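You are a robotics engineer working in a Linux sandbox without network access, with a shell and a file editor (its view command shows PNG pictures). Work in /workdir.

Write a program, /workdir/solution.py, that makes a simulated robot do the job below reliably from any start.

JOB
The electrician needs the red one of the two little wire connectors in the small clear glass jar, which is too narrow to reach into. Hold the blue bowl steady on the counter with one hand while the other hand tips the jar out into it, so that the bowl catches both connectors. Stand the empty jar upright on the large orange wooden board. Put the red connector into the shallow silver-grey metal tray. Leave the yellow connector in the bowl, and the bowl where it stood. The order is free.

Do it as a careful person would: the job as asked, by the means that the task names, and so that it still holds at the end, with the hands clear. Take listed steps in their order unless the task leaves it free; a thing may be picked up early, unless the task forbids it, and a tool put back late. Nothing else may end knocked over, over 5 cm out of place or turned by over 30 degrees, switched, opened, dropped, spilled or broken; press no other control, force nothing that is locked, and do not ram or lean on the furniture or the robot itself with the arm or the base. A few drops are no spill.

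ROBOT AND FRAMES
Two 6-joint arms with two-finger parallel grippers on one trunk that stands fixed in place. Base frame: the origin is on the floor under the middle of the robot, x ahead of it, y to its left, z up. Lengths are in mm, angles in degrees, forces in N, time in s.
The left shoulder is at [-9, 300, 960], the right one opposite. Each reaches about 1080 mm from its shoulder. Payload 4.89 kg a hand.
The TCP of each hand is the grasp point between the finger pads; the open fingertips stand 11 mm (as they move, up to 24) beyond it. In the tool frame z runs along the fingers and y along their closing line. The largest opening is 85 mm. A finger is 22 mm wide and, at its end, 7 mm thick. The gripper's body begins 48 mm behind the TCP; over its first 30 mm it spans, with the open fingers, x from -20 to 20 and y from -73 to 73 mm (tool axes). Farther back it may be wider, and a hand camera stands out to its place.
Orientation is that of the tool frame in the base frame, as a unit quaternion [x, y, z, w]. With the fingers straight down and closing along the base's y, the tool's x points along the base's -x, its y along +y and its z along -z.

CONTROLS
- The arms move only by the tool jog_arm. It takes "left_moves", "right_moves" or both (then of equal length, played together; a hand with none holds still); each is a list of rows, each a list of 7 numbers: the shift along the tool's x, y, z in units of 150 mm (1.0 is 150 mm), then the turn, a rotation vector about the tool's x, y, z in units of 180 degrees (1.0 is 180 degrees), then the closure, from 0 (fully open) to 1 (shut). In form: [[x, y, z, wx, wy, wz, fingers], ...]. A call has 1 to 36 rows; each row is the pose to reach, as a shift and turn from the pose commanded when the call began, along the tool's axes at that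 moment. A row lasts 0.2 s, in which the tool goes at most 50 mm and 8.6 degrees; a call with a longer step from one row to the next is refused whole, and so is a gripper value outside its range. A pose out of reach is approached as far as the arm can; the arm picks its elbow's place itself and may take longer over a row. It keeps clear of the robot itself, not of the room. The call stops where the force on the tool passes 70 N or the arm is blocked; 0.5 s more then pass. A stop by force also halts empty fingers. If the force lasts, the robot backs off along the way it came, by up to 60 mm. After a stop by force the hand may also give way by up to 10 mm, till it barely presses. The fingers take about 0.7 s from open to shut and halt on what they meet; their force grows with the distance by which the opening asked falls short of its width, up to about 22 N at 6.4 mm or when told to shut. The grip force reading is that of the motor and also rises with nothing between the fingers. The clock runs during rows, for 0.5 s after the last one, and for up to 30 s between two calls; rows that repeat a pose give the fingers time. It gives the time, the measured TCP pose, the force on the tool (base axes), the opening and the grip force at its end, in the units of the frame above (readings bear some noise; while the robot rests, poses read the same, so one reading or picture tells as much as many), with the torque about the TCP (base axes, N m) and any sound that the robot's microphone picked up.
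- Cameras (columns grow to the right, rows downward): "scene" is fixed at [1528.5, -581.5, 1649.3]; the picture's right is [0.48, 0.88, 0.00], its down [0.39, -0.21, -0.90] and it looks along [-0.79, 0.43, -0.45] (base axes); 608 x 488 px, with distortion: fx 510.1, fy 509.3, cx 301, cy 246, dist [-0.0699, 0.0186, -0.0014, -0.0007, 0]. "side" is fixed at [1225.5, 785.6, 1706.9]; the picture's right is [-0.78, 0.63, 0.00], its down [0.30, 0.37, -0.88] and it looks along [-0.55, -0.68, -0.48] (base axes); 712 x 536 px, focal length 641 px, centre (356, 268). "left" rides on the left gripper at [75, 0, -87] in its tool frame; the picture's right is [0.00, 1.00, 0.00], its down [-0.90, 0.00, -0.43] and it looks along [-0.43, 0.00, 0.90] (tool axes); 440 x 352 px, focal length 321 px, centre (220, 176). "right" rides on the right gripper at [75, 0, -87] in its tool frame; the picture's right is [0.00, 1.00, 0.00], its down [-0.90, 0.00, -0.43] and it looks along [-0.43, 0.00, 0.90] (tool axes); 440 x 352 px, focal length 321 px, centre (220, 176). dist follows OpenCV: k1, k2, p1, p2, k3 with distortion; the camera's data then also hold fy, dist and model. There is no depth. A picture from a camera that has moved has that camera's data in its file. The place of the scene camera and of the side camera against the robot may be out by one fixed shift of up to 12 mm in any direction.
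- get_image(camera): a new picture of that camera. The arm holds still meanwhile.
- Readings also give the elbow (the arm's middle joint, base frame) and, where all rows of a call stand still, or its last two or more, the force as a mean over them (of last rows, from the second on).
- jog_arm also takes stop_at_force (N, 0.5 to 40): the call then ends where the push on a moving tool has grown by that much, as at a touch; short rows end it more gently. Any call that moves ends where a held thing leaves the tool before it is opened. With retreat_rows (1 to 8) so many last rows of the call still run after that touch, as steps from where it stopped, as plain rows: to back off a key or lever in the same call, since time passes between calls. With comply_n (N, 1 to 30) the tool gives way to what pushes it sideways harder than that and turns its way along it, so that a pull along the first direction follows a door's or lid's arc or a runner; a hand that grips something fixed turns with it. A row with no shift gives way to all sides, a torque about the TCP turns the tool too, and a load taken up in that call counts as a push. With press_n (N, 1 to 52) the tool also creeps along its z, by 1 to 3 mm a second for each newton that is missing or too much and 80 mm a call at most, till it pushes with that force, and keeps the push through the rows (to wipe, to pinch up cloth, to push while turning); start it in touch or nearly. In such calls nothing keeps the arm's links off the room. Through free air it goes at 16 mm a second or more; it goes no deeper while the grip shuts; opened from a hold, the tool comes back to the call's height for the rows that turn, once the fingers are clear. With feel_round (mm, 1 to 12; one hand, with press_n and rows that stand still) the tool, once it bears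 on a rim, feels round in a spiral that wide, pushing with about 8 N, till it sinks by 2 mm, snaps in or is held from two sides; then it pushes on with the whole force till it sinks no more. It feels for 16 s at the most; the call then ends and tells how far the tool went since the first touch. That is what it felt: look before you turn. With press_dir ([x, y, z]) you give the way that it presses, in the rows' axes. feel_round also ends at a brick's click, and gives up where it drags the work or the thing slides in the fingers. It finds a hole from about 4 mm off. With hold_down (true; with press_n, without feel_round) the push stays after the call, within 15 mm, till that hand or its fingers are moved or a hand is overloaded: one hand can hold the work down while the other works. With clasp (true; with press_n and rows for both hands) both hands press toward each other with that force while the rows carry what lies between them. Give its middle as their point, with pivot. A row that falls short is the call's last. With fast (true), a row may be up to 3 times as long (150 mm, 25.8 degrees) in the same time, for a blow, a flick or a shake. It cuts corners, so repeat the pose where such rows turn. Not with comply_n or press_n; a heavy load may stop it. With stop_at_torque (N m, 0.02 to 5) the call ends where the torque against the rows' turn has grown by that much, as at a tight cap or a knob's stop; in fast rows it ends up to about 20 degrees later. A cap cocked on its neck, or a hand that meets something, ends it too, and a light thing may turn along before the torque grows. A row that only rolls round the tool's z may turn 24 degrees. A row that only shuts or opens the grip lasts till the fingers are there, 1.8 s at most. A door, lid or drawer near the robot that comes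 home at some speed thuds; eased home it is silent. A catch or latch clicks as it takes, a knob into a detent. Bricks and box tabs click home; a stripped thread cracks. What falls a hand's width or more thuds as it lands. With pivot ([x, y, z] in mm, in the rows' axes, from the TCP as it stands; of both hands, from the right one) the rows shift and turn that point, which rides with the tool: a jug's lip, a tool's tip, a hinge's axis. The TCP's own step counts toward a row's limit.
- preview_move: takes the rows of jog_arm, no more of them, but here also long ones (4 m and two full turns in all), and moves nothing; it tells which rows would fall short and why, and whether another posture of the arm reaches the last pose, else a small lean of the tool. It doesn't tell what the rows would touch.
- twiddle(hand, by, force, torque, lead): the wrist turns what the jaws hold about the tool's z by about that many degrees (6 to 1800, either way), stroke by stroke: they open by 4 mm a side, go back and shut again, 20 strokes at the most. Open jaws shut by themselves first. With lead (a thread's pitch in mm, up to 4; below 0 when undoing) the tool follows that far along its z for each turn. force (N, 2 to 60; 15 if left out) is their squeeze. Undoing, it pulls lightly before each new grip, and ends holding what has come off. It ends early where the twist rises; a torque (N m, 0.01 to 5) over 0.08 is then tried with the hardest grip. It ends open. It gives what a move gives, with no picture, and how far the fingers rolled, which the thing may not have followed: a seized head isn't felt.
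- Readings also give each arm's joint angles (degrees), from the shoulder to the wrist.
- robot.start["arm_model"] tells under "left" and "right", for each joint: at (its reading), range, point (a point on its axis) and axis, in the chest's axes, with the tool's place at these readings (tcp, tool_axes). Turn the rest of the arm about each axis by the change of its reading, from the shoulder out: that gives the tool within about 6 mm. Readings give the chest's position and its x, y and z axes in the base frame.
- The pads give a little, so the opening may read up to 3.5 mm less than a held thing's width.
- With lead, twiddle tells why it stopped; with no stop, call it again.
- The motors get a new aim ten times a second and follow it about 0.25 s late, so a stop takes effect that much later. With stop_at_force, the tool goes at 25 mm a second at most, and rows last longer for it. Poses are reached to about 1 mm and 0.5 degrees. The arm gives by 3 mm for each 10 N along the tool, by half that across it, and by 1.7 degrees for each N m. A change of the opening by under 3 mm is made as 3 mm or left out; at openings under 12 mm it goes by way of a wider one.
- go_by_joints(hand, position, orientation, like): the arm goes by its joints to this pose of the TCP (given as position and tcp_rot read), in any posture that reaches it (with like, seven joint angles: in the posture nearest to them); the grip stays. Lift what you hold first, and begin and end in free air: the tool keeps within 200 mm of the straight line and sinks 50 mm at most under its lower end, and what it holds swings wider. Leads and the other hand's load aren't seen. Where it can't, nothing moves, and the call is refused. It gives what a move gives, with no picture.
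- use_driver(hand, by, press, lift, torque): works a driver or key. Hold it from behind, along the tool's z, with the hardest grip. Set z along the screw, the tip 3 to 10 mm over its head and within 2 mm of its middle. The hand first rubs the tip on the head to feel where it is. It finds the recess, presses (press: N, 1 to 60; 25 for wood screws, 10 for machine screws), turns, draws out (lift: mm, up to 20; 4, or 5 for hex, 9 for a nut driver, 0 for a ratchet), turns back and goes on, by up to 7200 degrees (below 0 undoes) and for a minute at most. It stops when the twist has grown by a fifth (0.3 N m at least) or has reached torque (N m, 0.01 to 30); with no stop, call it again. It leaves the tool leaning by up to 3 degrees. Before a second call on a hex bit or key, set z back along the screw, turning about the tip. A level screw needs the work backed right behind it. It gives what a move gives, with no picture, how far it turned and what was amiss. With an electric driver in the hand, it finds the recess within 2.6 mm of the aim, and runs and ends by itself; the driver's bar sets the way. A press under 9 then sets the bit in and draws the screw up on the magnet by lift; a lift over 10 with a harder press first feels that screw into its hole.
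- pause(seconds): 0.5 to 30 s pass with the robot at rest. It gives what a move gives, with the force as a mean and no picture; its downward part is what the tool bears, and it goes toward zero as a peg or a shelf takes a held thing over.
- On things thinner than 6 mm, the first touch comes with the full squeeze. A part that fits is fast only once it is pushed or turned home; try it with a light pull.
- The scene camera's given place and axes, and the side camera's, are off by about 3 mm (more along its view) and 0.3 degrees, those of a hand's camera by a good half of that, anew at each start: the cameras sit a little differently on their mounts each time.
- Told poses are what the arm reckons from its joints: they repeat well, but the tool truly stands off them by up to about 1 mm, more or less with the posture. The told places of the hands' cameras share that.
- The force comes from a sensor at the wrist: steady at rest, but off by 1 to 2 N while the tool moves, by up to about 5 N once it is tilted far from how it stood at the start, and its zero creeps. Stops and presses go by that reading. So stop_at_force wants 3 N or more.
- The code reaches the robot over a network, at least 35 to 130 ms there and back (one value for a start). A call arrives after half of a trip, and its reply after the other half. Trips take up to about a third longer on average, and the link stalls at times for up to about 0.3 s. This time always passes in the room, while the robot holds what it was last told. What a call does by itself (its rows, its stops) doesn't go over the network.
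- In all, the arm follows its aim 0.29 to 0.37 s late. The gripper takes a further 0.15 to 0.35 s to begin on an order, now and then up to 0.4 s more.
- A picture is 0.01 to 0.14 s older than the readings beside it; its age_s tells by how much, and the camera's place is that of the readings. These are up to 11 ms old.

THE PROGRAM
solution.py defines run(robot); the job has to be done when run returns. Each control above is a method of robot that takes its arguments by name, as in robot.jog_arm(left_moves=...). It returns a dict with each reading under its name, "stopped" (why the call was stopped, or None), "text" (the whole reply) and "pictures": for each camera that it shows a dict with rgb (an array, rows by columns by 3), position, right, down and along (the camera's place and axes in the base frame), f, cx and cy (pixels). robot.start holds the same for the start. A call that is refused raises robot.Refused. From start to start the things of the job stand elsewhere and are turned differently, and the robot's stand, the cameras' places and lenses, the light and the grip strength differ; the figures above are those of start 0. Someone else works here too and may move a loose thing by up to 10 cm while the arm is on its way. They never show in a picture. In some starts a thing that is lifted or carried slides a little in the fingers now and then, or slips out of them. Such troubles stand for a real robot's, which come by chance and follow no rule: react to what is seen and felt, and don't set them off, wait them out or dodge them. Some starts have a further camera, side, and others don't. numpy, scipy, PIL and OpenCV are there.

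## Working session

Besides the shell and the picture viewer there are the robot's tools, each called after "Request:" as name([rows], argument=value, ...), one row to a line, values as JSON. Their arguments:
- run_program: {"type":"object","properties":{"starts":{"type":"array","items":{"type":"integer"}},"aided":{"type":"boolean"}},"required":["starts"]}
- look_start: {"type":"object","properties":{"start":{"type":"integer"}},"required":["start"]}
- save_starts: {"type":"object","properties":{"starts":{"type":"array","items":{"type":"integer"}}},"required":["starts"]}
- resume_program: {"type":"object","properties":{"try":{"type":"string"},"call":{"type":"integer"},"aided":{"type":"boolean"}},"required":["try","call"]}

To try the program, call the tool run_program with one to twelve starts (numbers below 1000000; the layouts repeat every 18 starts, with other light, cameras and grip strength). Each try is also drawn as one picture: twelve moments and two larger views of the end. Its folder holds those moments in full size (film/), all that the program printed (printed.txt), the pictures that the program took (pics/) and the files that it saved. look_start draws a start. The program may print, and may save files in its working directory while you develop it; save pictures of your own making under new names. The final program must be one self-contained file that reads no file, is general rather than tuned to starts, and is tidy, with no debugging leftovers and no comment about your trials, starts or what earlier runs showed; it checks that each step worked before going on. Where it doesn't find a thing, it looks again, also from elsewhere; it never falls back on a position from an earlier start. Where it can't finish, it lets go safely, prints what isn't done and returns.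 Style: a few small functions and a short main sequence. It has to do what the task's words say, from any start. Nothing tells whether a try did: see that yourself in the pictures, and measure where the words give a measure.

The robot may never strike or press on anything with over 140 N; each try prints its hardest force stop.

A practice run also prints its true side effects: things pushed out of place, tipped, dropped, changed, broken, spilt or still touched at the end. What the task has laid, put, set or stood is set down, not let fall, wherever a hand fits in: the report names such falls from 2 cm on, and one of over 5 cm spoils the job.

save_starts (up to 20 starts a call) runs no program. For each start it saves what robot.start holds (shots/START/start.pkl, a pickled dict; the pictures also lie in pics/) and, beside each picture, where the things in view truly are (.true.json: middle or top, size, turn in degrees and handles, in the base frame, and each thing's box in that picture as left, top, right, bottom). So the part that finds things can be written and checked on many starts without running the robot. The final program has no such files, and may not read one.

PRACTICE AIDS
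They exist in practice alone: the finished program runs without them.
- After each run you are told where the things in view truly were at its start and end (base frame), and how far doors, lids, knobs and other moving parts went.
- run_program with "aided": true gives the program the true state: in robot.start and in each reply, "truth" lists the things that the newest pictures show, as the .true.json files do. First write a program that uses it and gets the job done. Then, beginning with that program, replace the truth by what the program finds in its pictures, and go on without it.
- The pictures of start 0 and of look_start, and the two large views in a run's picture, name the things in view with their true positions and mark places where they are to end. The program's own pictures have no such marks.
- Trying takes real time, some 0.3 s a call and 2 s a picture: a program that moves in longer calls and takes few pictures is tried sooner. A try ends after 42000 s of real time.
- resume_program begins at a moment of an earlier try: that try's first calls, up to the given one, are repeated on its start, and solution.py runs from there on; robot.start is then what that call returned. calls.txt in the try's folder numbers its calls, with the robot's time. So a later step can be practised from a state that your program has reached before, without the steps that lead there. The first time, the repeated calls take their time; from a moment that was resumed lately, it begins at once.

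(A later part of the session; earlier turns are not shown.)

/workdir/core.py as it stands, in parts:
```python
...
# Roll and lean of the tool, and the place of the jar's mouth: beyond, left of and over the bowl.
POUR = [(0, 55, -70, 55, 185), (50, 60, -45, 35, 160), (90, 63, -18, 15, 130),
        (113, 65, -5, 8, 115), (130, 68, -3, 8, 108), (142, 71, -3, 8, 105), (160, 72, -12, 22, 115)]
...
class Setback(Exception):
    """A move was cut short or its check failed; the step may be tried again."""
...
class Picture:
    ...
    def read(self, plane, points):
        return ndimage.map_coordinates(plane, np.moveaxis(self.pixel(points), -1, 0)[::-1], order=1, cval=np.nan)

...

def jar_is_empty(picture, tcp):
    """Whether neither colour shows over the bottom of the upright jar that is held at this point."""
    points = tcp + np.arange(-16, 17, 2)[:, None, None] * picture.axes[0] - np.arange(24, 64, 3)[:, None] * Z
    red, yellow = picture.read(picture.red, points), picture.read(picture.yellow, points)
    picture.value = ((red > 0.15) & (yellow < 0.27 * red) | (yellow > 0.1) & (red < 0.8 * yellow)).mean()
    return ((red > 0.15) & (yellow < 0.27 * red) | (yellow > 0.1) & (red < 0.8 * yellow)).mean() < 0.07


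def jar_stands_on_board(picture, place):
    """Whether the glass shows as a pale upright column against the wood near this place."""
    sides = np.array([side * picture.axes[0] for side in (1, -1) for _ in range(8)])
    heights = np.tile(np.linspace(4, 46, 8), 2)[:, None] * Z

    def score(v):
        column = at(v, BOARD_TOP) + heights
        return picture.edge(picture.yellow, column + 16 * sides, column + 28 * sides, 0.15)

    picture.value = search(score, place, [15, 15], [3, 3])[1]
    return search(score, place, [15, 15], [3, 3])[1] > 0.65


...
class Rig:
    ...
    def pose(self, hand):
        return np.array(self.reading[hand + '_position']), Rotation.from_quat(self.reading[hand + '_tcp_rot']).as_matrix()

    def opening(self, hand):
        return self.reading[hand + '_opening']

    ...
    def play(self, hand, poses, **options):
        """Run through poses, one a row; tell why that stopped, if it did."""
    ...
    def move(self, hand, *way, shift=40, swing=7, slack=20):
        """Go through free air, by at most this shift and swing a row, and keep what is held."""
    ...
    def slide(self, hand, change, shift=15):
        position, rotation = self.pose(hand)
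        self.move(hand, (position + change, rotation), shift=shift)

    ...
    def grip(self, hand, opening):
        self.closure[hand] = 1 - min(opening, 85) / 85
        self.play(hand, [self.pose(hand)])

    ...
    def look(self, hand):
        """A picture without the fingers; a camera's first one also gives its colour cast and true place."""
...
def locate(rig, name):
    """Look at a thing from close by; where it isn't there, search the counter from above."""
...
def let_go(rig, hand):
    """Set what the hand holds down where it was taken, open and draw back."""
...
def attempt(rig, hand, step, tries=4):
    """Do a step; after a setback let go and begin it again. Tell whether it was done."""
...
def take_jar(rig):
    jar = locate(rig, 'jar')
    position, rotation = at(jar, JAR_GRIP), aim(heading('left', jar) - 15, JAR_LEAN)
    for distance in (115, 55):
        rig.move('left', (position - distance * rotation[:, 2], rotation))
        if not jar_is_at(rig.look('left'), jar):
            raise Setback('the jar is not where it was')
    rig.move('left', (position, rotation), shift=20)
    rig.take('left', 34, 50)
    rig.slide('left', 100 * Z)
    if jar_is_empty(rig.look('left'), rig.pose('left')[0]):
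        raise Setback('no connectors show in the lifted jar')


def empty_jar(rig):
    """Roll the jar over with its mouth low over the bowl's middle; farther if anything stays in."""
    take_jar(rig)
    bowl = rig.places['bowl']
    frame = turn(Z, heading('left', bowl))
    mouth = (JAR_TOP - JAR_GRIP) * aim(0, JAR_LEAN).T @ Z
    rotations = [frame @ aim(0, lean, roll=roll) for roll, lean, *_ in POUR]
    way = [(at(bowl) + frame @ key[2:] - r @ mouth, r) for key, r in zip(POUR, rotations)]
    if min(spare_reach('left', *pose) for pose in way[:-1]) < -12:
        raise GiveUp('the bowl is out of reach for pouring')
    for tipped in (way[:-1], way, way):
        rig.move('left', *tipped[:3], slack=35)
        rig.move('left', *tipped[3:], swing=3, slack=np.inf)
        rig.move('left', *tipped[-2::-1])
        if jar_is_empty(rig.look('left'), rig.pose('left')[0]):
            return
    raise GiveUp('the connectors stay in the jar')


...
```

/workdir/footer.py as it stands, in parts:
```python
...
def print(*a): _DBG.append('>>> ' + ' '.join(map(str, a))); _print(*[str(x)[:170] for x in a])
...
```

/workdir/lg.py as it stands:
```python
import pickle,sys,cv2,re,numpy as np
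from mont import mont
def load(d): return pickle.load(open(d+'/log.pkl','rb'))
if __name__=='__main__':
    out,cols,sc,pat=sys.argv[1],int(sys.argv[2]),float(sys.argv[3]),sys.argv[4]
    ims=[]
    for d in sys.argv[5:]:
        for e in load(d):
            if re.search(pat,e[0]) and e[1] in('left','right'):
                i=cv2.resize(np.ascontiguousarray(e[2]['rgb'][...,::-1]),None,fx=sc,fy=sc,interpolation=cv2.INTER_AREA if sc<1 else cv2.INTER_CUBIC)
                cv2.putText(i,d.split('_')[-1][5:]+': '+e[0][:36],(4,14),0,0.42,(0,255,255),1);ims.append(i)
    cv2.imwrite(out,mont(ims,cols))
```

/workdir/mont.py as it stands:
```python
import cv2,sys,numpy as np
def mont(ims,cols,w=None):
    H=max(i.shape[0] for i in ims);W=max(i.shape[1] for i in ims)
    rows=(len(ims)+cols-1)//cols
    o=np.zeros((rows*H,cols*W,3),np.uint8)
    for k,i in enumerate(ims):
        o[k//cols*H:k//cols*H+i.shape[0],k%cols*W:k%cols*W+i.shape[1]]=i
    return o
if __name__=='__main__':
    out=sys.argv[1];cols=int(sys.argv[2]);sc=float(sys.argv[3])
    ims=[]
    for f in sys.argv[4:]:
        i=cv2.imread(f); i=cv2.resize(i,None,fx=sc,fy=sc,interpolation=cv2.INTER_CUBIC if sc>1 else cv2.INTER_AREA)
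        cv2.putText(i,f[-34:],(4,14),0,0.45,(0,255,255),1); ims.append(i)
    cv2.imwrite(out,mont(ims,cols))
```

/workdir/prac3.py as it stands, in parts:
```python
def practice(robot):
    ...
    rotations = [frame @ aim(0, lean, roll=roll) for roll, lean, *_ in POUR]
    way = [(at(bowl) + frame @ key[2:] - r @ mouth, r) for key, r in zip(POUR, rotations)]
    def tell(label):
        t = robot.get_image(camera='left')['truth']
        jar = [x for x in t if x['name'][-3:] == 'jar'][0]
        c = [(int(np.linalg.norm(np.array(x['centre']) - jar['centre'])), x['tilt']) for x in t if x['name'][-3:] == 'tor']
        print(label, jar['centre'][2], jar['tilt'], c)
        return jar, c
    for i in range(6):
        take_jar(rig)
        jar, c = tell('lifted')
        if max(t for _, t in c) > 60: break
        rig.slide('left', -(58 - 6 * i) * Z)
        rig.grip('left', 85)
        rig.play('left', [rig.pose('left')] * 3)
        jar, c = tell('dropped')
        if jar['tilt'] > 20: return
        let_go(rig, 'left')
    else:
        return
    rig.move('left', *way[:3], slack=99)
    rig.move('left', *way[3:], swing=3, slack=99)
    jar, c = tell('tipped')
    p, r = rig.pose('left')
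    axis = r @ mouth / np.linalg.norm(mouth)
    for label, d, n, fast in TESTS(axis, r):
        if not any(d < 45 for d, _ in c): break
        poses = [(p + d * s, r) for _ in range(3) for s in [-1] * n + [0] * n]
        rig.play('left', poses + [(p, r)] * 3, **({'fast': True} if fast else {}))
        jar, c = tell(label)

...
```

Request:
run_program(starts=[1,2,3,6,9,10], aided=true)

```text
start 1: the program ran to its end; ended at 99 s after 82 calls; force stops 0; side effects: shot jar tipped; bowl is still touched; picture: runs/017_start1/film.png
truly, at the start (base frame, mm): cereal bowl middle [693.0, -67.0, 1094.0], turned -19.0 degrees; small jar middle [710.0, 100.0, 1103.0], turned -90.0 degrees; veneered shelf board middle [848.0, 405.0, 1084.0], turned -130.0 degrees; wire connector middle [710.0, 108.0, 1076.0], turned -90.0 degrees; drip tray middle [610.0, -365.0, 1071.0], turned 4.0 degrees; wire connector middle [710.0, 92.0, 1076.0], turned -90.0 degrees; drill bit middle [648.0, 223.0, 1063.0], turned -160.0 degrees
truly, at the end (base frame, mm): cereal bowl middle [697.0, -66.0, 1094.0], turned -23.0 degrees; small jar middle [681.0, 61.0, 1080.0], turned 139.0 degrees; veneered shelf board middle [848.0, 405.0, 1084.0], turned -130.0 degrees; wire connector middle [676.0, 51.0, 1069.0], turned 132.0 degrees; drip tray middle [610.0, -365.0, 1071.0], turned 4.0 degrees; wire connector middle [694.0, 77.0, 1070.0], turned 92.0 degrees; drill bit middle [711.0, 176.0, 1063.0], turned -130.0 degrees; drill bit middle [648.0, 223.0, 1063.0], turned -160.0 degrees; screw case middle [1030.0, -50.0, 1074.0], turned -90.0 degrees; bit pack middle [1000.0, -300.0, 1065.0], turned -90.0 degrees; steel pipe sleeve middle [961.0, 447.0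, 1109.0], turned -90.0 degrees
lifted 1203.0 0 [(28, 0), (28, 0)]
dropped 1103.0 0 [(28, 1), (28, 0)]
lifted 1203.0 0 [(28, 0), (28, 0)]
dropped 1103.0 0 [(28, 0), (28, 0)]
lifted 1202.0 0 [(27, 0), (27, 0)]
dropped 1103.0 0 [(27, 0), (28, 0)]
lifted 1202.0 0 [(27, 0), (27, 0)]
dropped 1080.0 90 [(15, 100), (22, 101)]

start 2: the program ran to its end; ended at 118 s after 99 calls; force stops 0; side effects: shot jar tipped; bowl is still touched; picture: runs/017_start2/film.png
truly, at the start (base frame, mm): cereal bowl middle [747.0, -166.0, 1094.0], turned 162.0 degrees; small jar middle [710.0, 100.0, 1103.0], turned -90.0 degrees; veneered shelf board middle [848.0, 405.0, 1084.0], turned -130.0 degrees; wire connector middle [710.0, 108.0, 1076.0], turned -90.0 degrees; drip tray middle [744.0, -370.0, 1071.0], turned -40.0 degrees; wire connector middle [710.0, 92.0, 1076.0], turned -90.0 degrees; drill bit middle [648.0, 223.0, 1063.0], turned -160.0 degrees
truly, at the end (base frame, mm): cereal bowl middle [750.0, -166.0, 1094.0], turned 159.0 degrees; small jar middle [569.0, 100.0, 1080.0], turned 146.0 degrees; veneered shelf board middle [848.0, 405.0, 1084.0], turned -130.0 degrees; wire connector middle [567.0, 104.0, 1069.0], turned 28.0 degrees; drip tray middle [744.0, -370.0, 1071.0], turned -40.0 degrees; wire connector middle [551.0, 79.0, 1069.0], turned 94.0 degrees; drill bit middle [711.0, 175.0, 1063.0], turned -130.0 degrees; drill bit middle [648.0, 223.0, 1063.0], turned -160.0 degrees; bit pack middle [1000.0, -300.0, 1065.0], turned -90.0 degrees; screw case middle [1030.0, -50.0, 1074.0], turned -90.0 degrees; plywood offcut middle [846.0, 417.0, 1068.0], turned -132.0 degrees; steel pipe sleeve middle [961.0, 447.0, 1109.0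], turned -90.0 degrees
lifted 1203.0 0 [(28, 0), (28, 0)]
dropped 1103.0 0 [(28, 0), (28, 0)]
lifted 1202.0 0 [(26, 0), (27, 0)]
dropped 1103.0 0 [(28, 0), (28, 0)]
lifted 1203.0 0 [(27, 0), (26, 0)]
dropped 1103.0 0 [(26, 55), (27, 0)]
lifted 1202.0 0 [(25, 55), (27, 0)]
dropped 1103.0 0 [(28, 0), (28, 0)]
lifted 1203.0 0 [(28, 0), (28, 0)]
dropped 1080.0 90 [(11, 101), (29, 101)]

start 3: the program ran to its end; ended at 88 s after 63 calls; force stops 0; side effects: shot jar tipped; shot jar is still touched; bowl is still touched; picture: runs/017_start3/film.png
truly, at the start (base frame, mm): cereal bowl middle [688.0, -42.0, 1094.0], turned -51.0 degrees; small jar middle [710.0, 100.0, 1103.0], turned -90.0 degrees; veneered shelf board middle [848.0, 405.0, 1084.0], turned -130.0 degrees; wire connector middle [710.0, 108.0, 1076.0], turned -90.0 degrees; drip tray middle [636.0, -335.0, 1071.0], turned 42.0 degrees; wire connector middle [710.0, 92.0, 1076.0], turned -90.0 degrees; drill bit middle [648.0, 223.0, 1063.0], turned -160.0 degrees
truly, at the end (base frame, mm): cereal bowl middle [688.0, -41.0, 1094.0], turned -51.0 degrees; small jar middle [725.0, -27.0, 1199.0], turned 24.0 degrees; veneered shelf board middle [848.0, 405.0, 1084.0], turned -130.0 degrees; wire connector middle [709.0, -51.0, 1074.0], turned -87.0 degrees; drip tray middle [636.0, -335.0, 1071.0], turned 42.0 degrees; wire connector middle [694.0, -25.0, 1074.0], turned 54.0 degrees; drill bit middle [711.0, 175.0, 1063.0], turned -130.0 degrees; drill bit middle [648.0, 223.0, 1063.0], turned -160.0 degrees; screw case middle [1030.0, -50.0, 1074.0], turned -90.0 degrees; bit pack middle [1000.0, -300.0, 1065.0], turned -90.0 degrees
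lifted 1202.0 0 [(27, 0), (26, 0)]
dropped 1103.0 0 [(28, 2), (28, 0)]
lifted 1203.0 0 [(27, 1), (28, 0)]
dropped 1103.0 0 [(33, 99), (27, 0)]
lifted 1203.0 1 [(33, 99), (27, 1)]
tipped 1199.0 124 [(128, 99), (128, 99)]

start 6: the program ran to its end; ended at 157 s after 116 calls; force stops 0; side effects: shot jar tipped; shot jar is still touched; bowl is still touched; picture: runs/017_start6/film.png
truly, at the start (base frame, mm): cereal bowl middle [773.0, -178.0, 1094.0], turned 45.0 degrees; small jar middle [710.0, 100.0, 1103.0], turned -90.0 degrees; veneered shelf board middle [848.0, 405.0, 1084.0], turned -130.0 degrees; wire connector middle [710.0, 108.0, 1076.0], turned -90.0 degrees; drip tray middle [685.0, -394.0, 1071.0], turned 161.0 degrees; wire connector middle [710.0, 92.0, 1076.0], turned -90.0 degrees; drill bit middle [648.0, 223.0, 1063.0], turned -160.0 degrees
truly, at the end (base frame, mm): cereal bowl middle [775.0, -178.0, 1094.0], turned 43.0 degrees; small jar middle [811.0, -164.0, 1200.0], turned 35.0 degrees; veneered shelf board middle [848.0, 405.0, 1084.0], turned -130.0 degrees; drip tray middle [685.0, -394.0, 1071.0], turned 161.0 degrees; wire connector middle [795.0, -185.0, 1074.0], turned 75.0 degrees; bit pack middle [1000.0, -300.0, 1065.0], turned -90.0 degrees; screw case middle [1030.0, -50.0, 1074.0], turned -90.0 degrees; drill bit middle [711.0, 175.0, 1063.0], turned -130.0 degrees; drill bit middle [648.0, 223.0, 1063.0], turned -160.0 degrees
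lifted 1203.0 0 [(28, 0), (28, 0)]
dropped 1103.0 0 [(26, 58), (28, 0)]
lifted 1202.0 0 [(25, 58), (27, 0)]
dropped 1103.0 0 [(27, 0), (28, 0)]
lifted 1203.0 0 [(28, 0), (28, 0)]
dropped 1103.0 0 [(28, 0), (28, 0)]
lifted 1202.0 0 [(26, 0), (27, 0)]
dropped 1103.0 0 [(28, 0), (28, 0)]
lifted 1203.0 0 [(28, 0), (28, 0)]
dropped 1103.0 0 [(33, 99), (28, 0)]
lifted 1203.0 0 [(33, 99), (28, 0)]
tipped 1200.0 124 [(127, 99), (128, 99)]

start 9: the program crashed; ended at 52 s after 40 calls; force stops 0; side effects: bowl is still touched; picture: runs/017_start9/film.png
truly, at the start (base frame, mm): cereal bowl middle [707.0, -115.0, 1094.0], turned 155.0 degrees; small jar middle [710.0, 50.0, 1103.0], turned -90.0 degrees; veneered shelf board middle [848.0, 355.0, 1084.0], turned -130.0 degrees; wire connector middle [710.0, 58.0, 1076.0], turned -90.0 degrees; drip tray middle [799.0, -374.0, 1071.0], turned 29.0 degrees; wire connector middle [710.0, 42.0, 1076.0], turned -90.0 degrees; drill bit middle [648.0, 173.0, 1063.0], turned -160.0 degrees
truly, at the end (base frame, mm): cereal bowl middle [711.0, -114.0, 1094.0], turned 151.0 degrees; small jar middle [706.0, 42.0, 1103.0], turned -102.0 degrees; veneered shelf board middle [848.0, 355.0, 1084.0], turned -130.0 degrees; wire connector middle [712.0, 40.0, 1070.0], turned 174.0 degrees; drip tray middle [799.0, -374.0, 1071.0], turned 29.0 degrees; wire connector middle [698.0, 40.0, 1076.0], turned -55.0 degrees; drill bit middle [711.0, 125.0, 1063.0], turned -130.0 degrees; drill bit middle [648.0, 173.0, 1063.0], turned -160.0 degrees; screw case middle [1030.0, -100.0, 1074.0], turned -90.0 degrees; bit pack middle [1000.0, -350.0, 1065.0], turned -90.0 degrees; plywood offcut middle [846.0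, 367.0, 1068.0], turned -132.0 degrees; steel pipe sleeve middle [961.0, 397.0, 1109.0], turned -90.0 degrees
lifted 1203.0 0 [(27, 0), (27, 0)]
dropped 1103.0 0 [(26, 57), (28, 0)]
Traceback (most recent call last):
  File "solution.py", line 783, in run
    try: _run(_Proxy(robot))
         ~~~~^^^^^^^^^^^^^^^
  File "solution.py", line 720, in practice
    take_jar(rig)
    ~~~~~~~~^^^^^
  File "solution.py", line 565, in take_jar
    rig.slide('left', 100 * Z)
    ~~~~~~~~~^^^^^^^^^^^^^^^^^
  File "solution.py", line 449, in slide
    self.move(hand, (position + change, rotation), shift=shift)
    ~~~~~~~~~^^^^^^^^^^^^^^^^^^^^^^^^^^^^^^^^^^^^^^^^^^^^^^^^^^
  File "solution.py", line 442, in move
    raise Setback(f'the {hand} hand was stopped or lost its hold ({stopped})')
<run_path>.Setback: the left hand was stopped or lost its hold (stopped in row 6 (left hand): the held thing left the tool; the commanded pose is now the measured one)

start 10: the program ran to its end; ended at 63 s after 45 calls; force stops 0; side effects: shot jar tipped; shot jar is still touched; bowl is still touched; picture: runs/017_start10/film.png
truly, at the start (base frame, mm): cereal bowl middle [685.0, -224.0, 1094.0], turned -149.0 degrees; small jar middle [710.0, 0.0, 1103.0], turned -90.0 degrees; veneered shelf board middle [848.0, 305.0, 1084.0], turned -130.0 degrees; wire connector middle [710.0, 8.0, 1076.0], turned -90.0 degrees; drip tray middle [738.0, -668.0, 1071.0], turned -16.0 degrees; wire connector middle [710.0, -8.0, 1076.0], turned -90.0 degrees; drill bit middle [648.0, 123.0, 1063.0], turned -160.0 degrees
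truly, at the end (base frame, mm): cereal bowl middle [689.0, -223.0, 1094.0], turned -153.0 degrees; small jar middle [724.0, -216.0, 1198.0], turned -27.0 degrees; veneered shelf board middle [848.0, 305.0, 1084.0], turned -130.0 degrees; wire connector middle [705.0, -242.0, 1074.0], turned -37.0 degrees; drip tray middle [738.0, -668.0, 1071.0], turned -16.0 degrees; wire connector middle [689.0, -237.0, 1074.0], turned -113.0 degrees; drill bit middle [711.0, 75.0, 1063.0], turned -130.0 degrees; screw case middle [1030.0, -150.0, 1074.0], turned -90.0 degrees; bit pack middle [1000.0, -400.0, 1065.0], turned -90.0 degrees; drill bit middle [648.0, 123.0, 1063.0], turned -160.0 degrees
lifted 1203.0 0 [(28, 0), (28, 0)]
dropped 1103.0 0 [(28, 0), (33, 99)]
lifted 1202.0 0 [(27, 0), (32, 99)]
tipped 1198.0 122 [(128, 99), (130, 99)]
```

```bash
cd /workdir && python3 - <<'EOF'
s=open('prac3.py').read()
a=s.index("    locate(rig, 'jar')");b=s.index("    frame = turn")
s=s[:a]+"""    if rig.opening('left') > 36: return print('no slip')
    rig.closure = {'left': 1, 'right': 1}
    rig.places = {'jar': np.array([709., 100]), 'bowl': np.array([693., -67])}
    let_go(rig, 'left')
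    take_jar(rig)
    bowl = rig.places['bowl']
"""+s[b:]
a=s.index("    for i in range(6):");b=s.index("    rig.move('left', *way[:3], slack=99)")
s=s[:a]+"""    rig.move('left', *way[:3], slack=99)
    rig.move('left', *way[3:-1], swing=3, slack=99)
    rig.move('left', *way[-3::-1], slack=99)
    tell('first')
"""+s[b:]
open('prac4.py','w').write(s)
EOF
cat core.py prac4.py footer.py > solution.py; python3 -c "import solution"
```

```text
(no output)
```

Request:
resume_program(try="011_start37", call=30, aided=true)

```text
start 37: the program ran to its end; ended at 41 s after 0 calls; force stops 0; side effects: shot jar is still touched; bowl is still touched; picture: runs/018_start37/film.png
truly, at the start (base frame, mm): cereal bowl middle [693.0, -67.0, 1094.0], turned -19.0 degrees; small jar middle [710.0, 100.0, 1103.0], turned -90.0 degrees; veneered shelf board middle [848.0, 405.0, 1084.0], turned -130.0 degrees; wire connector middle [710.0, 108.0, 1076.0], turned -90.0 degrees; drip tray middle [610.0, -365.0, 1071.0], turned 4.0 degrees; wire connector middle [710.0, 92.0, 1076.0], turned -90.0 degrees; drill bit middle [648.0, 223.0, 1063.0], turned -160.0 degrees
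truly, at the end (base frame, mm): cereal bowl middle [696.0, -66.0, 1094.0], turned -22.0 degrees; small jar middle [709.0, 99.0, 1187.0], turned -95.0 degrees; veneered shelf board middle [848.0, 405.0, 1084.0], turned -130.0 degrees; wire connector middle [710.0, 107.0, 1160.0], turned -95.0 degrees; drip tray middle [610.0, -365.0, 1071.0], turned 4.0 degrees; wire connector middle [709.0, 91.0, 1161.0], turned -94.0 degrees; drill bit middle [711.0, 176.0, 1063.0], turned -130.0 degrees; drill bit middle [648.0, 223.0, 1063.0], turned -160.0 degrees; screw case middle [1030.0, -50.0, 1074.0], turned -90.0 degrees; bit pack middle [1000.0, -300.0, 1065.0], turned -90.0 degrees; plywood offcut middle [846.0, 417.0, 1068.0], turned -132.0 degrees; steel pipe sleeve middle [961.0, 447.0, 1109.0], turned -90.0 degrees
no slip
```

Request:
resume_program(try="011_start37", call=31, aided=true)

```text
start 37: the program ran to its end; ended at 42 s after 0 calls; force stops 0; side effects: shot jar is still touched; bowl is still touched; picture: runs/019_start37/film.png
truly, at the start (base frame, mm): cereal bowl middle [693.0, -67.0, 1094.0], turned -19.0 degrees; small jar middle [710.0, 100.0, 1103.0], turned -90.0 degrees; veneered shelf board middle [848.0, 405.0, 1084.0], turned -130.0 degrees; wire connector middle [710.0, 108.0, 1076.0], turned -90.0 degrees; drip tray middle [610.0, -365.0, 1071.0], turned 4.0 degrees; wire connector middle [710.0, 92.0, 1076.0], turned -90.0 degrees; drill bit middle [648.0, 223.0, 1063.0], turned -160.0 degrees
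truly, at the end (base frame, mm): cereal bowl middle [696.0, -66.0, 1094.0], turned -22.0 degrees; small jar middle [709.0, 99.0, 1187.0], turned -95.0 degrees; veneered shelf board middle [848.0, 405.0, 1084.0], turned -130.0 degrees; wire connector middle [710.0, 107.0, 1160.0], turned -95.0 degrees; drip tray middle [610.0, -365.0, 1071.0], turned 4.0 degrees; wire connector middle [709.0, 91.0, 1160.0], turned -94.0 degrees; drill bit middle [711.0, 176.0, 1063.0], turned -130.0 degrees; drill bit middle [648.0, 223.0, 1063.0], turned -160.0 degrees; screw case middle [1030.0, -50.0, 1074.0], turned -90.0 degrees; bit pack middle [1000.0, -300.0, 1065.0], turned -90.0 degrees; plywood offcut middle [846.0, 417.0, 1068.0], turned -132.0 degrees; steel pipe sleeve middle [961.0, 447.0, 1109.0], turned -90.0 degrees
no slip
```

```bash
cd /workdir && cat > t10.py <<'EOF'
import glob,lg,numpy as np
for d in sorted(glob.glob('runs/0[01][0-9]_*')):
    try:L=lg.load(d)
    except Exception as e: continue
    o=[]
    for e in L:
        if e[1]=='left' and e[3] and 30<e[4].get('left_opening',0)<50:
            j=[t for t in e[3] if 'jar' in t['name']]
            if j:o.append((round(float(np.linalg.norm(np.array(j[0]['centre'])-e[4]['left_position']))),j[0]['tilt']))
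    if o and max(x[0] for x in o)>10: print(d[5:],o)
EOF
python3 t10.py; grep -l 'held thing left' runs/*/dbg.txt | while read f; do echo $f $(grep 'held thing left' $f | grep -v '>>>' | awk '{print $3}' | sed 's/.*\///' | tr '\n' ' '); done; grep -h 'take_jar l n[78]' runs/008_start4/dbg.txt runs/017_start9/dbg.txt | cut -c1-140
```

```text
003_start7 [(11, 0), (12, 0), (14, 92), (14, 100), (14, 106), (13, 111), (14, 115), (13, 118), (14, 123), (14, 126), (14, 132), (12, 0), (12, 0), (11, 0)]
006_start1 [(7, 0), (11, 1), (11, 0), (12, 74), (11, 114), (11, 1), (11, 0), (11, 1), (11, 1)]
006_start4 [(8, 0), (107, 0)]
007_start5 [(53, 2), (54, 48), (54, 49), (53, 48), (53, 48), (54, 49), (53, 48), (54, 48), (53, 48), (53, 48), (53, 49), (54, 49), (53, 48), (54, 48), (53, 48), (53, 48), (54, 48)]
011_start29 [(29, 2), (30, 29)]
011_start39 [(22, 0), (23, 31)]
017_start2 [(7, 0), (7, 0), (8, 0), (8, 0), (7, 0), (7, 0), (10, 0), (11, 0), (7, 0), (7, 0)]
runs/006_start4/dbg.txt t
runs/006_start5/dbg.txt t
runs/006_start8/dbg.txt t
runs/008_start4/dbg.txt take_jar
runs/009_start20/dbg.txt pick pick
runs/009_start23/dbg.txt pick pick pick
runs/009_start26/dbg.txt pick
runs/009_start28/dbg.txt pick
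runs/011_start37/dbg.txt take_jar
runs/017_start9/dbg.txt take_jar
30 t39.6 empty_jar/take_jar l n8 [710.1, 200.3, 1199.2] op30.2 F[-0.1, 0.7, -0.2] stopped in row 7 (left hand): the held thing left the tool
22 t29.9 practice/take_jar l n8 [710.8, 49.5, 1210.5] op42.5 F[-2.3, 0.7, -3.4]  
40 t51.6 practice/take_jar l n8 [710.9, 44.5, 1193.3] op31.1 F[-3.3, 1.6, -2.2] stopped in row 6 (left hand): the held thing left the tool; 
```

```bash
cd /workdir && grep -n 'take_jar\|empty_jar\|jar_is\|LOOK left' runs/007_start5/dbg.txt | sed 's/bowl\[[^]]*\]t0//; s/tray\[[^]]*\]t0//' | cut -c1-140 | sed -n '5,19p'; python3 - <<'EOF'
import lg,cv2,numpy as np
from mont import mont
ims=[]
for d,pat in (('007_start5','empty_jar'),('011_start29','empty_jar'),('011_start39','empty_jar'),('013_start45','empty_jar')):
    e=[e for e in lg.load('runs/'+d) if pat in e[0]][-1]
    ims.append(np.ascontiguousarray(e[2]['rgb'][...,::-1]))
cv2.imwrite('v/m.png',cv2.resize(mont(ims,4),None,fx=.8,fy=.8,interpolation=cv2.INTER_AREA))
EOF
```

```text
36:24 t34.4 empty_jar/take_jar/locate l n8 [554.4, 41.1, 1225.6] op85.1 F[-1.6, 0.0, 0.5]  
37:25 LOOK left  jar[610, 0, 1103]t0 connector[610, 8, 1076]t0  connector[610, -8, 1076]t0
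39:26 t36.2 empty_jar/take_jar l n6 [577.5, 41.8, 1147.1] op85.1 F[-4.5, -1.3, 2.2]  
40:27 LOOK left  jar[610, 0, 1103]t0 connector[610, 8, 1076]t0  connector[610, -8, 1076]t0
42:28 t37.9 empty_jar/take_jar l n5 [609.3, -1.4, 1110.9] op85.1 F[-5.5, -0.6, 1.1]  
43:29 t40.3 empty_jar/take_jar l n2 [609.3, -1.3, 1110.9] op42.2 F[-5.6, -0.3, 1.4]  
44:30 t42.6 empty_jar/take_jar l n8 [609.5, -1.6, 1210.4] op40.7 F[-4.9, -0.8, 0.5]  
45:31 t47.2 empty_jar l n20 [788.5, -190.0, 1180.0] op40.3 F[-5.4, -0.3, 0.6]  
46:32 t51.8 empty_jar l n20 [793.5, -218.9, 1180.2] op40.3 F[-6.6, 0.1, 0.2]  
47:33 t57.2 empty_jar l n24 [744.0, -133.5, 1210.1] op40.3 F[-4.3, 2.2, 0.2]  
48:34 LOOK left bowl[761, -221, 1095]t1 jar[742, -131, 1157]t2 connector[756, -228, 1075]t101  connector[776, -230, 1074]t100
49:   jar_is_empty  True val  0.0s
51:36 LOOK left  jar[590, 257, 1330]t48 connector[757, -227, 1074]t100  connector[777, -229, 1074]t100
54:38 LOOK left  jar[632, 380, 1333]t49 connector[757, -227, 1074]t100  connector[777, -229, 1074]t100
57:40 LOOK left  jar[596, 256, 1333]t48 connector[757, -227, 1074]t100  connector[777, -229, 1074]t100
```

View /workdir/v/m.png

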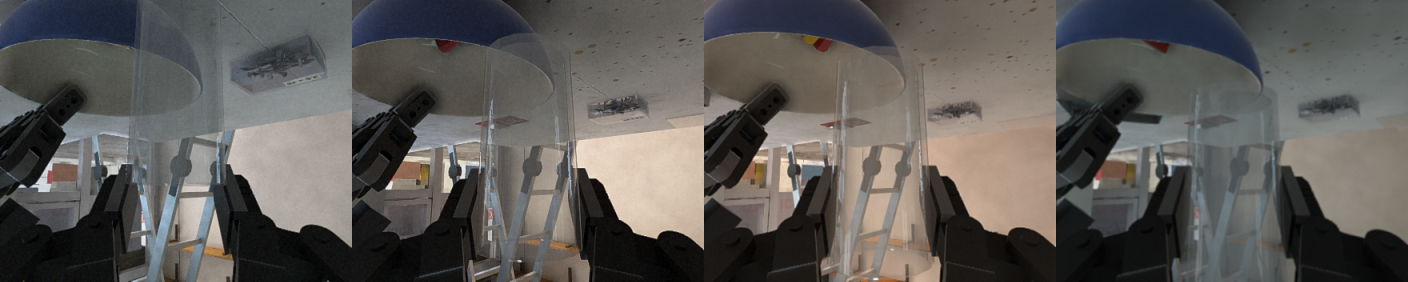

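```bash
cd /workdir && python3 - <<'EOF'
s=open('core.py').read()
old=s[s.index("def jar_is_empty("):s.index("def jar_stands_on_board(")]
new='''def jar_shows_contents(picture, tcp, depth):
    """Whether red or yellow shows in the upright jar that is held at this point, down to this depth under it."""
    points = tcp + np.arange(-16, 17, 2)[:, None, None] * picture.axes[0] - np.arange(24, depth, 2)[:, None] * Z
    red, yellow = picture.read(picture.red, points), picture.read(picture.yellow, points)
    picture.value = ((red > 0.15) & (yellow < 0.27 * red) | (yellow > 0.1) & (red < 0.8 * yellow)).mean()
    return ((red > 0.15) & (yellow < 0.27 * red) | (yellow > 0.1) & (red < 0.8 * yellow)).mean() > 0.07


'''
s=s.replace(old,new)
s=s.replace('''    if jar_is_empty(rig.look('left'), rig.pose('left')[0]):
        raise Setback('no connectors show in the lifted jar')''','''    if not jar_shows_contents(rig.look('left'), rig.pose('left')[0], 42):
        raise Setback('the jar does not sit right in the fingers')''')
s=s.replace("        if jar_is_empty(rig.look('left'), rig.pose('left')[0]):\n            return","        if not jar_shows_contents(rig.look('left'), rig.pose('left')[0], 64):\n            return")
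s=s.replace("POUR = [(0, 55, -70, 55, 185),","POUR = [(0, 55, -70, 85, 190),")
open('core.py','w').write(s)
s=open('prac3.py').read()
a=s.index("    for i in range(6):");b=s.index("    p, r = rig.pose('left')\n    axis")
s=s[:a]+'''    for i in range(8):
        if not attempt(rig, 'left', take_jar): return
        jar, c = tell('')
        if max(t for _, t in c) > 45: break
        rig.slide('left', -(56 - 1.5 * i) * Z)
        rig.grip('left', 85)
        rig.play('left', [rig.pose('left')] * 3)
        jar, c = tell('')
        if jar['tilt'] > 20: return print('toppled')
        let_go(rig, 'left')
    else:
        return
    print(i, c)
    rig.move('left', *way[:3], slack=99)
    rig.move('left', *way[3:-1], swing=3, slack=99)
    jar, c = tell('tipped')
    if not any(d < 45 for d, _ in c): return
    rig.move('left', way[-1], swing=3, slack=99)
    jar, c = tell('more')
'''+s[b:]
s=s.replace("        print(label, jar","        if label: print(label, jar")
open('prac3.py','w').write(s)
EOF
cat core.py prac3.py footer.py > solution.py; python3 -c "import solution"
```

```text
(no output)
```

Request:
run_program(starts=[37,19,55,73,11,12,13,14], aided=true)

```text
start 37: the program ran to its end; ended at 82 s after 63 calls; force stops 0; side effects: shot jar tipped; shot jar is still touched; bowl is still touched; picture: runs/020_start37/film.png
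truly, at the start (base frame, mm): cereal bowl middle [693.0, -67.0, 1094.0], turned -19.0 degrees; small jar middle [710.0, 100.0, 1103.0], turned -90.0 degrees; veneered shelf board middle [848.0, 405.0, 1084.0], turned -130.0 degrees; wire connector middle [710.0, 108.0, 1076.0], turned -90.0 degrees; drip tray middle [610.0, -365.0, 1071.0], turned 4.0 degrees; wire connector middle [710.0, 92.0, 1076.0], turned -90.0 degrees; drill bit middle [648.0, 223.0, 1063.0], turned -160.0 degrees
truly, at the end (base frame, mm): cereal bowl middle [695.0, -66.0, 1094.0], turned -21.0 degrees; small jar middle [734.0, -63.0, 1182.0], turned 48.0 degrees; veneered shelf board middle [848.0, 405.0, 1084.0], turned -130.0 degrees; wire connector middle [692.0, -88.0, 1074.0], turned -46.0 degrees; drip tray middle [610.0, -365.0, 1071.0], turned 4.0 degrees; wire connector middle [681.0, -79.0, 1074.0], turned 161.0 degrees; drill bit middle [711.0, 176.0, 1063.0], turned -130.0 degrees; drill bit middle [648.0, 223.0, 1063.0], turned -160.0 degrees; screw case middle [1030.0, -50.0, 1074.0], turned -90.0 degrees; bit pack middle [1000.0, -300.0, 1065.0], turned -90.0 degrees
2 [(33, 99), (28, 0)]
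tipped 1182.0 115 [(118, 99), (121, 99)]

start 19: the program ran to its end; ended at 102 s after 81 calls; force stops 0; side effects: shot jar tipped; shot jar is still touched; bowl is still touched; picture: runs/020_start19/film.png
truly, at the start (base frame, mm): cereal bowl middle [693.0, -67.0, 1094.0], turned -19.0 degrees; small jar middle [710.0, 100.0, 1103.0], turned -90.0 degrees; veneered shelf board middle [848.0, 405.0, 1084.0], turned -130.0 degrees; wire connector middle [710.0, 108.0, 1076.0], turned -90.0 degrees; drip tray middle [610.0, -365.0, 1071.0], turned 4.0 degrees; wire connector middle [710.0, 92.0, 1076.0], turned -90.0 degrees; drill bit middle [648.0, 223.0, 1063.0], turned -160.0 degrees
truly, at the end (base frame, mm): cereal bowl middle [697.0, -66.0, 1094.0], turned -23.0 degrees; small jar middle [733.0, -58.0, 1185.0], turned 46.0 degrees; veneered shelf board middle [848.0, 405.0, 1084.0], turned -130.0 degrees; wire connector middle [725.0, -67.0, 1074.0], turned 23.0 degrees; drip tray middle [610.0, -365.0, 1071.0], turned 4.0 degrees; wire connector middle [692.0, -82.0, 1074.0], turned -91.0 degrees; drill bit middle [711.0, 176.0, 1063.0], turned -130.0 degrees; drill bit middle [648.0, 223.0, 1063.0], turned -160.0 degrees; screw case middle [1030.0, -50.0, 1074.0], turned -90.0 degrees; bit pack middle [1000.0, -300.0, 1065.0], turned -90.0 degrees
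3 [(33, 99), (28, 0)]
tipped 1185.0 115 [(111, 100), (120, 99)]

start 55: the program ran to its end; ended at 58 s after 45 calls; force stops 0; side effects: shot jar tipped; shot jar is still touched; bowl is still touched; picture: runs/020_start55/film.png
truly, at the start (base frame, mm): cereal bowl middle [693.0, -67.0, 1094.0], turned -20.0 degrees; small jar middle [710.0, 100.0, 1103.0], turned -90.0 degrees; veneered shelf board middle [848.0, 405.0, 1084.0], turned -130.0 degrees; wire connector middle [710.0, 108.0, 1076.0], turned -90.0 degrees; drip tray middle [610.0, -365.0, 1071.0], turned 4.0 degrees; wire connector middle [710.0, 92.0, 1076.0], turned -90.0 degrees; drill bit middle [648.0, 223.0, 1063.0], turned -160.0 degrees
truly, at the end (base frame, mm): cereal bowl middle [697.0, -65.0, 1094.0], turned -23.0 degrees; small jar middle [734.0, -61.0, 1183.0], turned 42.0 degrees; veneered shelf board middle [848.0, 405.0, 1084.0], turned -130.0 degrees; wire connector middle [702.0, -73.0, 1074.0], turned 102.0 degrees; drip tray middle [610.0, -365.0, 1071.0], turned 4.0 degrees; wire connector middle [683.0, -69.0, 1074.0], turned -177.0 degrees; drill bit middle [711.0, 175.0, 1063.0], turned -130.0 degrees; drill bit middle [648.0, 223.0, 1063.0], turned -160.0 degrees; screw case middle [1030.0, -50.0, 1074.0], turned -90.0 degrees; bit pack middle [1000.0, -300.0, 1065.0], turned -90.0 degrees
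1 [(32, 99), (27, 0)]
tipped 1183.0 115 [(114, 100), (120, 99)]

start 73: the program ran to its end; ended at 59 s after 45 calls; force stops 0; side effects: shot jar tipped; shot jar is still touched; bowl is still touched; picture: runs/020_start73/film.png
truly, at the start (base frame, mm): cereal bowl middle [693.0, -67.0, 1094.0], turned -20.0 degrees; small jar middle [710.0, 100.0, 1103.0], turned -90.0 degrees; veneered shelf board middle [848.0, 405.0, 1084.0], turned -130.0 degrees; wire connector middle [710.0, 108.0, 1076.0], turned -90.0 degrees; drip tray middle [610.0, -365.0, 1071.0], turned 4.0 degrees; wire connector middle [710.0, 92.0, 1076.0], turned -90.0 degrees; drill bit middle [648.0, 223.0, 1063.0], turned -160.0 degrees
truly, at the end (base frame, mm): cereal bowl middle [696.0, -66.0, 1094.0], turned -22.0 degrees; small jar middle [735.0, -62.0, 1182.0], turned 45.0 degrees; veneered shelf board middle [848.0, 405.0, 1084.0], turned -130.0 degrees; wire connector middle [705.0, -83.0, 1074.0], turned -176.0 degrees; drip tray middle [610.0, -365.0, 1071.0], turned 4.0 degrees; wire connector middle [679.0, -67.0, 1074.0], turned 27.0 degrees; drill bit middle [711.0, 175.0, 1063.0], turned -130.0 degrees; drill bit middle [648.0, 223.0, 1063.0], turned -160.0 degrees; screw case middle [1030.0, -50.0, 1074.0], turned -90.0 degrees; bit pack middle [1000.0, -300.0, 1065.0], turned -90.0 degrees
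1 [(33, 99), (28, 0)]
tipped 1182.0 115 [(114, 99), (121, 99)]

start 11: the program ran to its end; ended at 89 s after 63 calls; force stops 0; side effects: shot jar tipped; shot jar is still touched; bowl is still touched; picture: runs/020_start11/film.png
truly, at the start (base frame, mm): cereal bowl middle [711.0, -110.0, 1094.0], turned -53.0 degrees; small jar middle [710.0, 50.0, 1103.0], turned -90.0 degrees; veneered shelf board middle [848.0, 355.0, 1084.0], turned -130.0 degrees; wire connector middle [710.0, 58.0, 1076.0], turned -90.0 degrees; drip tray middle [721.0, -641.0, 1071.0], turned 148.0 degrees; wire connector middle [710.0, 42.0, 1076.0], turned -90.0 degrees; drill bit middle [648.0, 173.0, 1063.0], turned -160.0 degrees
truly, at the end (base frame, mm): cereal bowl middle [713.0, -109.0, 1094.0], turned -55.0 degrees; small jar middle [753.0, -105.0, 1183.0], turned 70.0 degrees; veneered shelf board middle [848.0, 355.0, 1084.0], turned -130.0 degrees; wire connector middle [735.0, -117.0, 1074.0], turned 3.0 degrees; drip tray middle [721.0, -641.0, 1071.0], turned 148.0 degrees; drill bit middle [711.0, 125.0, 1063.0], turned -130.0 degrees; screw case middle [1030.0, -100.0, 1074.0], turned -90.0 degrees; drill bit middle [648.0, 173.0, 1063.0], turned -160.0 degrees; bit pack middle [1000.0, -350.0, 1065.0], turned -90.0 degrees
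2 [(25, 57), (27, 0)]
tipped 1183.0 115 [(111, 99), (115, 99)]

start 12: the program ran to its end; ended at 115 s after 87 calls; force stops 0; side effects: shot jar tipped; shot jar is still touched; bowl is still touched; picture: runs/020_start12/film.png
truly, at the start (base frame, mm): cereal bowl middle [748.0, 41.0, 1094.0], turned -80.0 degrees; small jar middle [710.0, 200.0, 1103.0], turned -90.0 degrees; veneered shelf board middle [848.0, 505.0, 1084.0], turned -130.0 degrees; wire connector middle [710.0, 208.0, 1076.0], turned -90.0 degrees; drip tray middle [830.0, -389.0, 1071.0], turned 122.0 degrees; wire connector middle [710.0, 192.0, 1076.0], turned -90.0 degrees
truly, at the end (base frame, mm): cereal bowl middle [748.0, 40.0, 1094.0], turned -80.0 degrees; small jar middle [786.0, 56.0, 1187.0], turned 56.0 degrees; veneered shelf board middle [848.0, 505.0, 1084.0], turned -130.0 degrees; wire connector middle [745.0, 60.0, 1074.0], turned -114.0 degrees; drip tray middle [830.0, -389.0, 1071.0], turned 122.0 degrees; wire connector middle [771.0, 40.0, 1074.0], turned -171.0 degrees; drill bit middle [711.0, 276.0, 1063.0], turned -130.0 degrees; screw case middle [1030.0, 50.0, 1074.0], turned -90.0 degrees; bit pack middle [1000.0, -200.0, 1065.0], turned -90.0 degrees; drill bit middle [648.0, 323.0, 1063.0], turned -160.0 degrees
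3 [(14, 67), (26, 17)]
tipped 1187.0 115 [(120, 99), (115, 99)]

start 13: the program ran to its end; ended at 82 s after 63 calls; force stops 0; side effects: shot jar tipped; shot jar is still touched; bowl is still touched; picture: runs/020_start13/film.png
truly, at the start (base frame, mm): cereal bowl middle [778.0, -12.0, 1094.0], turned -180.0 degrees; small jar middle [710.0, 100.0, 1103.0], turned -90.0 degrees; veneered shelf board middle [848.0, 405.0, 1084.0], turned -130.0 degrees; wire connector middle [710.0, 108.0, 1076.0], turned -90.0 degrees; drip tray middle [865.0, -381.0, 1071.0], turned 66.0 degrees; wire connector middle [710.0, 92.0, 1076.0], turned -90.0 degrees; drill bit middle [648.0, 223.0, 1063.0], turned -160.0 degrees
truly, at the end (base frame, mm): cereal bowl middle [780.0, -12.0, 1094.0], turned 179.0 degrees; small jar middle [820.0, -2.0, 1181.0], turned 54.0 degrees; veneered shelf board middle [848.0, 405.0, 1084.0], turned -130.0 degrees; wire connector middle [796.0, 8.0, 1074.0], turned -118.0 degrees; drip tray middle [865.0, -381.0, 1071.0], turned 66.0 degrees; wire connector middle [806.0, -21.0, 1074.0], turned -22.0 degrees; drill bit middle [711.0, 175.0, 1063.0], turned -130.0 degrees; screw case middle [1030.0, -50.0, 1074.0], turned -90.0 degrees; drill bit middle [648.0, 223.0, 1063.0], turned -160.0 degrees; bit pack middle [1000.0, -300.0, 1065.0], turned -90.0 degrees; plywood offcut middle [846.0, 417.0, 1068.0], turned -132.0 degrees
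2 [(27, 6), (32, 102)]
tipped 1181.0 115 [(110, 99), (109, 99)]

start 14: the program ran to its end; ended at 65 s after 45 calls; force stops 0; side effects: shot jar tipped; shot jar is still touched; bowl is still touched; picture: runs/020_start14/film.png
truly, at the start (base frame, mm): cereal bowl middle [678.0, -63.0, 1094.0], turned -29.0 degrees; small jar middle [710.0, 200.0, 1103.0], turned -90.0 degrees; veneered shelf board middle [848.0, 505.0, 1084.0], turned -130.0 degrees; wire connector middle [710.0, 208.0, 1076.0], turned -90.0 degrees; drip tray middle [772.0, -410.0, 1071.0], turned -120.0 degrees; wire connector middle [710.0, 192.0, 1076.0], turned -90.0 degrees
truly, at the end (base frame, mm): cereal bowl middle [680.0, -61.0, 1094.0], turned -31.0 degrees; small jar middle [721.0, -53.0, 1187.0], turned 51.0 degrees; veneered shelf board middle [848.0, 505.0, 1084.0], turned -130.0 degrees; wire connector middle [698.0, -47.0, 1074.0], turned 50.0 degrees; drip tray middle [772.0, -410.0, 1071.0], turned -120.0 degrees; wire connector middle [687.0, -55.0, 1074.0], turned 93.0 degrees; bit pack middle [1000.0, -200.0, 1065.0], turned -90.0 degrees; screw case middle [1030.0, 50.0, 1074.0], turned -90.0 degrees; drill bit middle [711.0, 276.0, 1063.0], turned -130.0 degrees; drill bit middle [648.0, 323.0, 1063.0], turned -160.0 degrees
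1 [(26, 62), (28, 0)]
tipped 1187.0 115 [(115, 99), (117, 99)]
```

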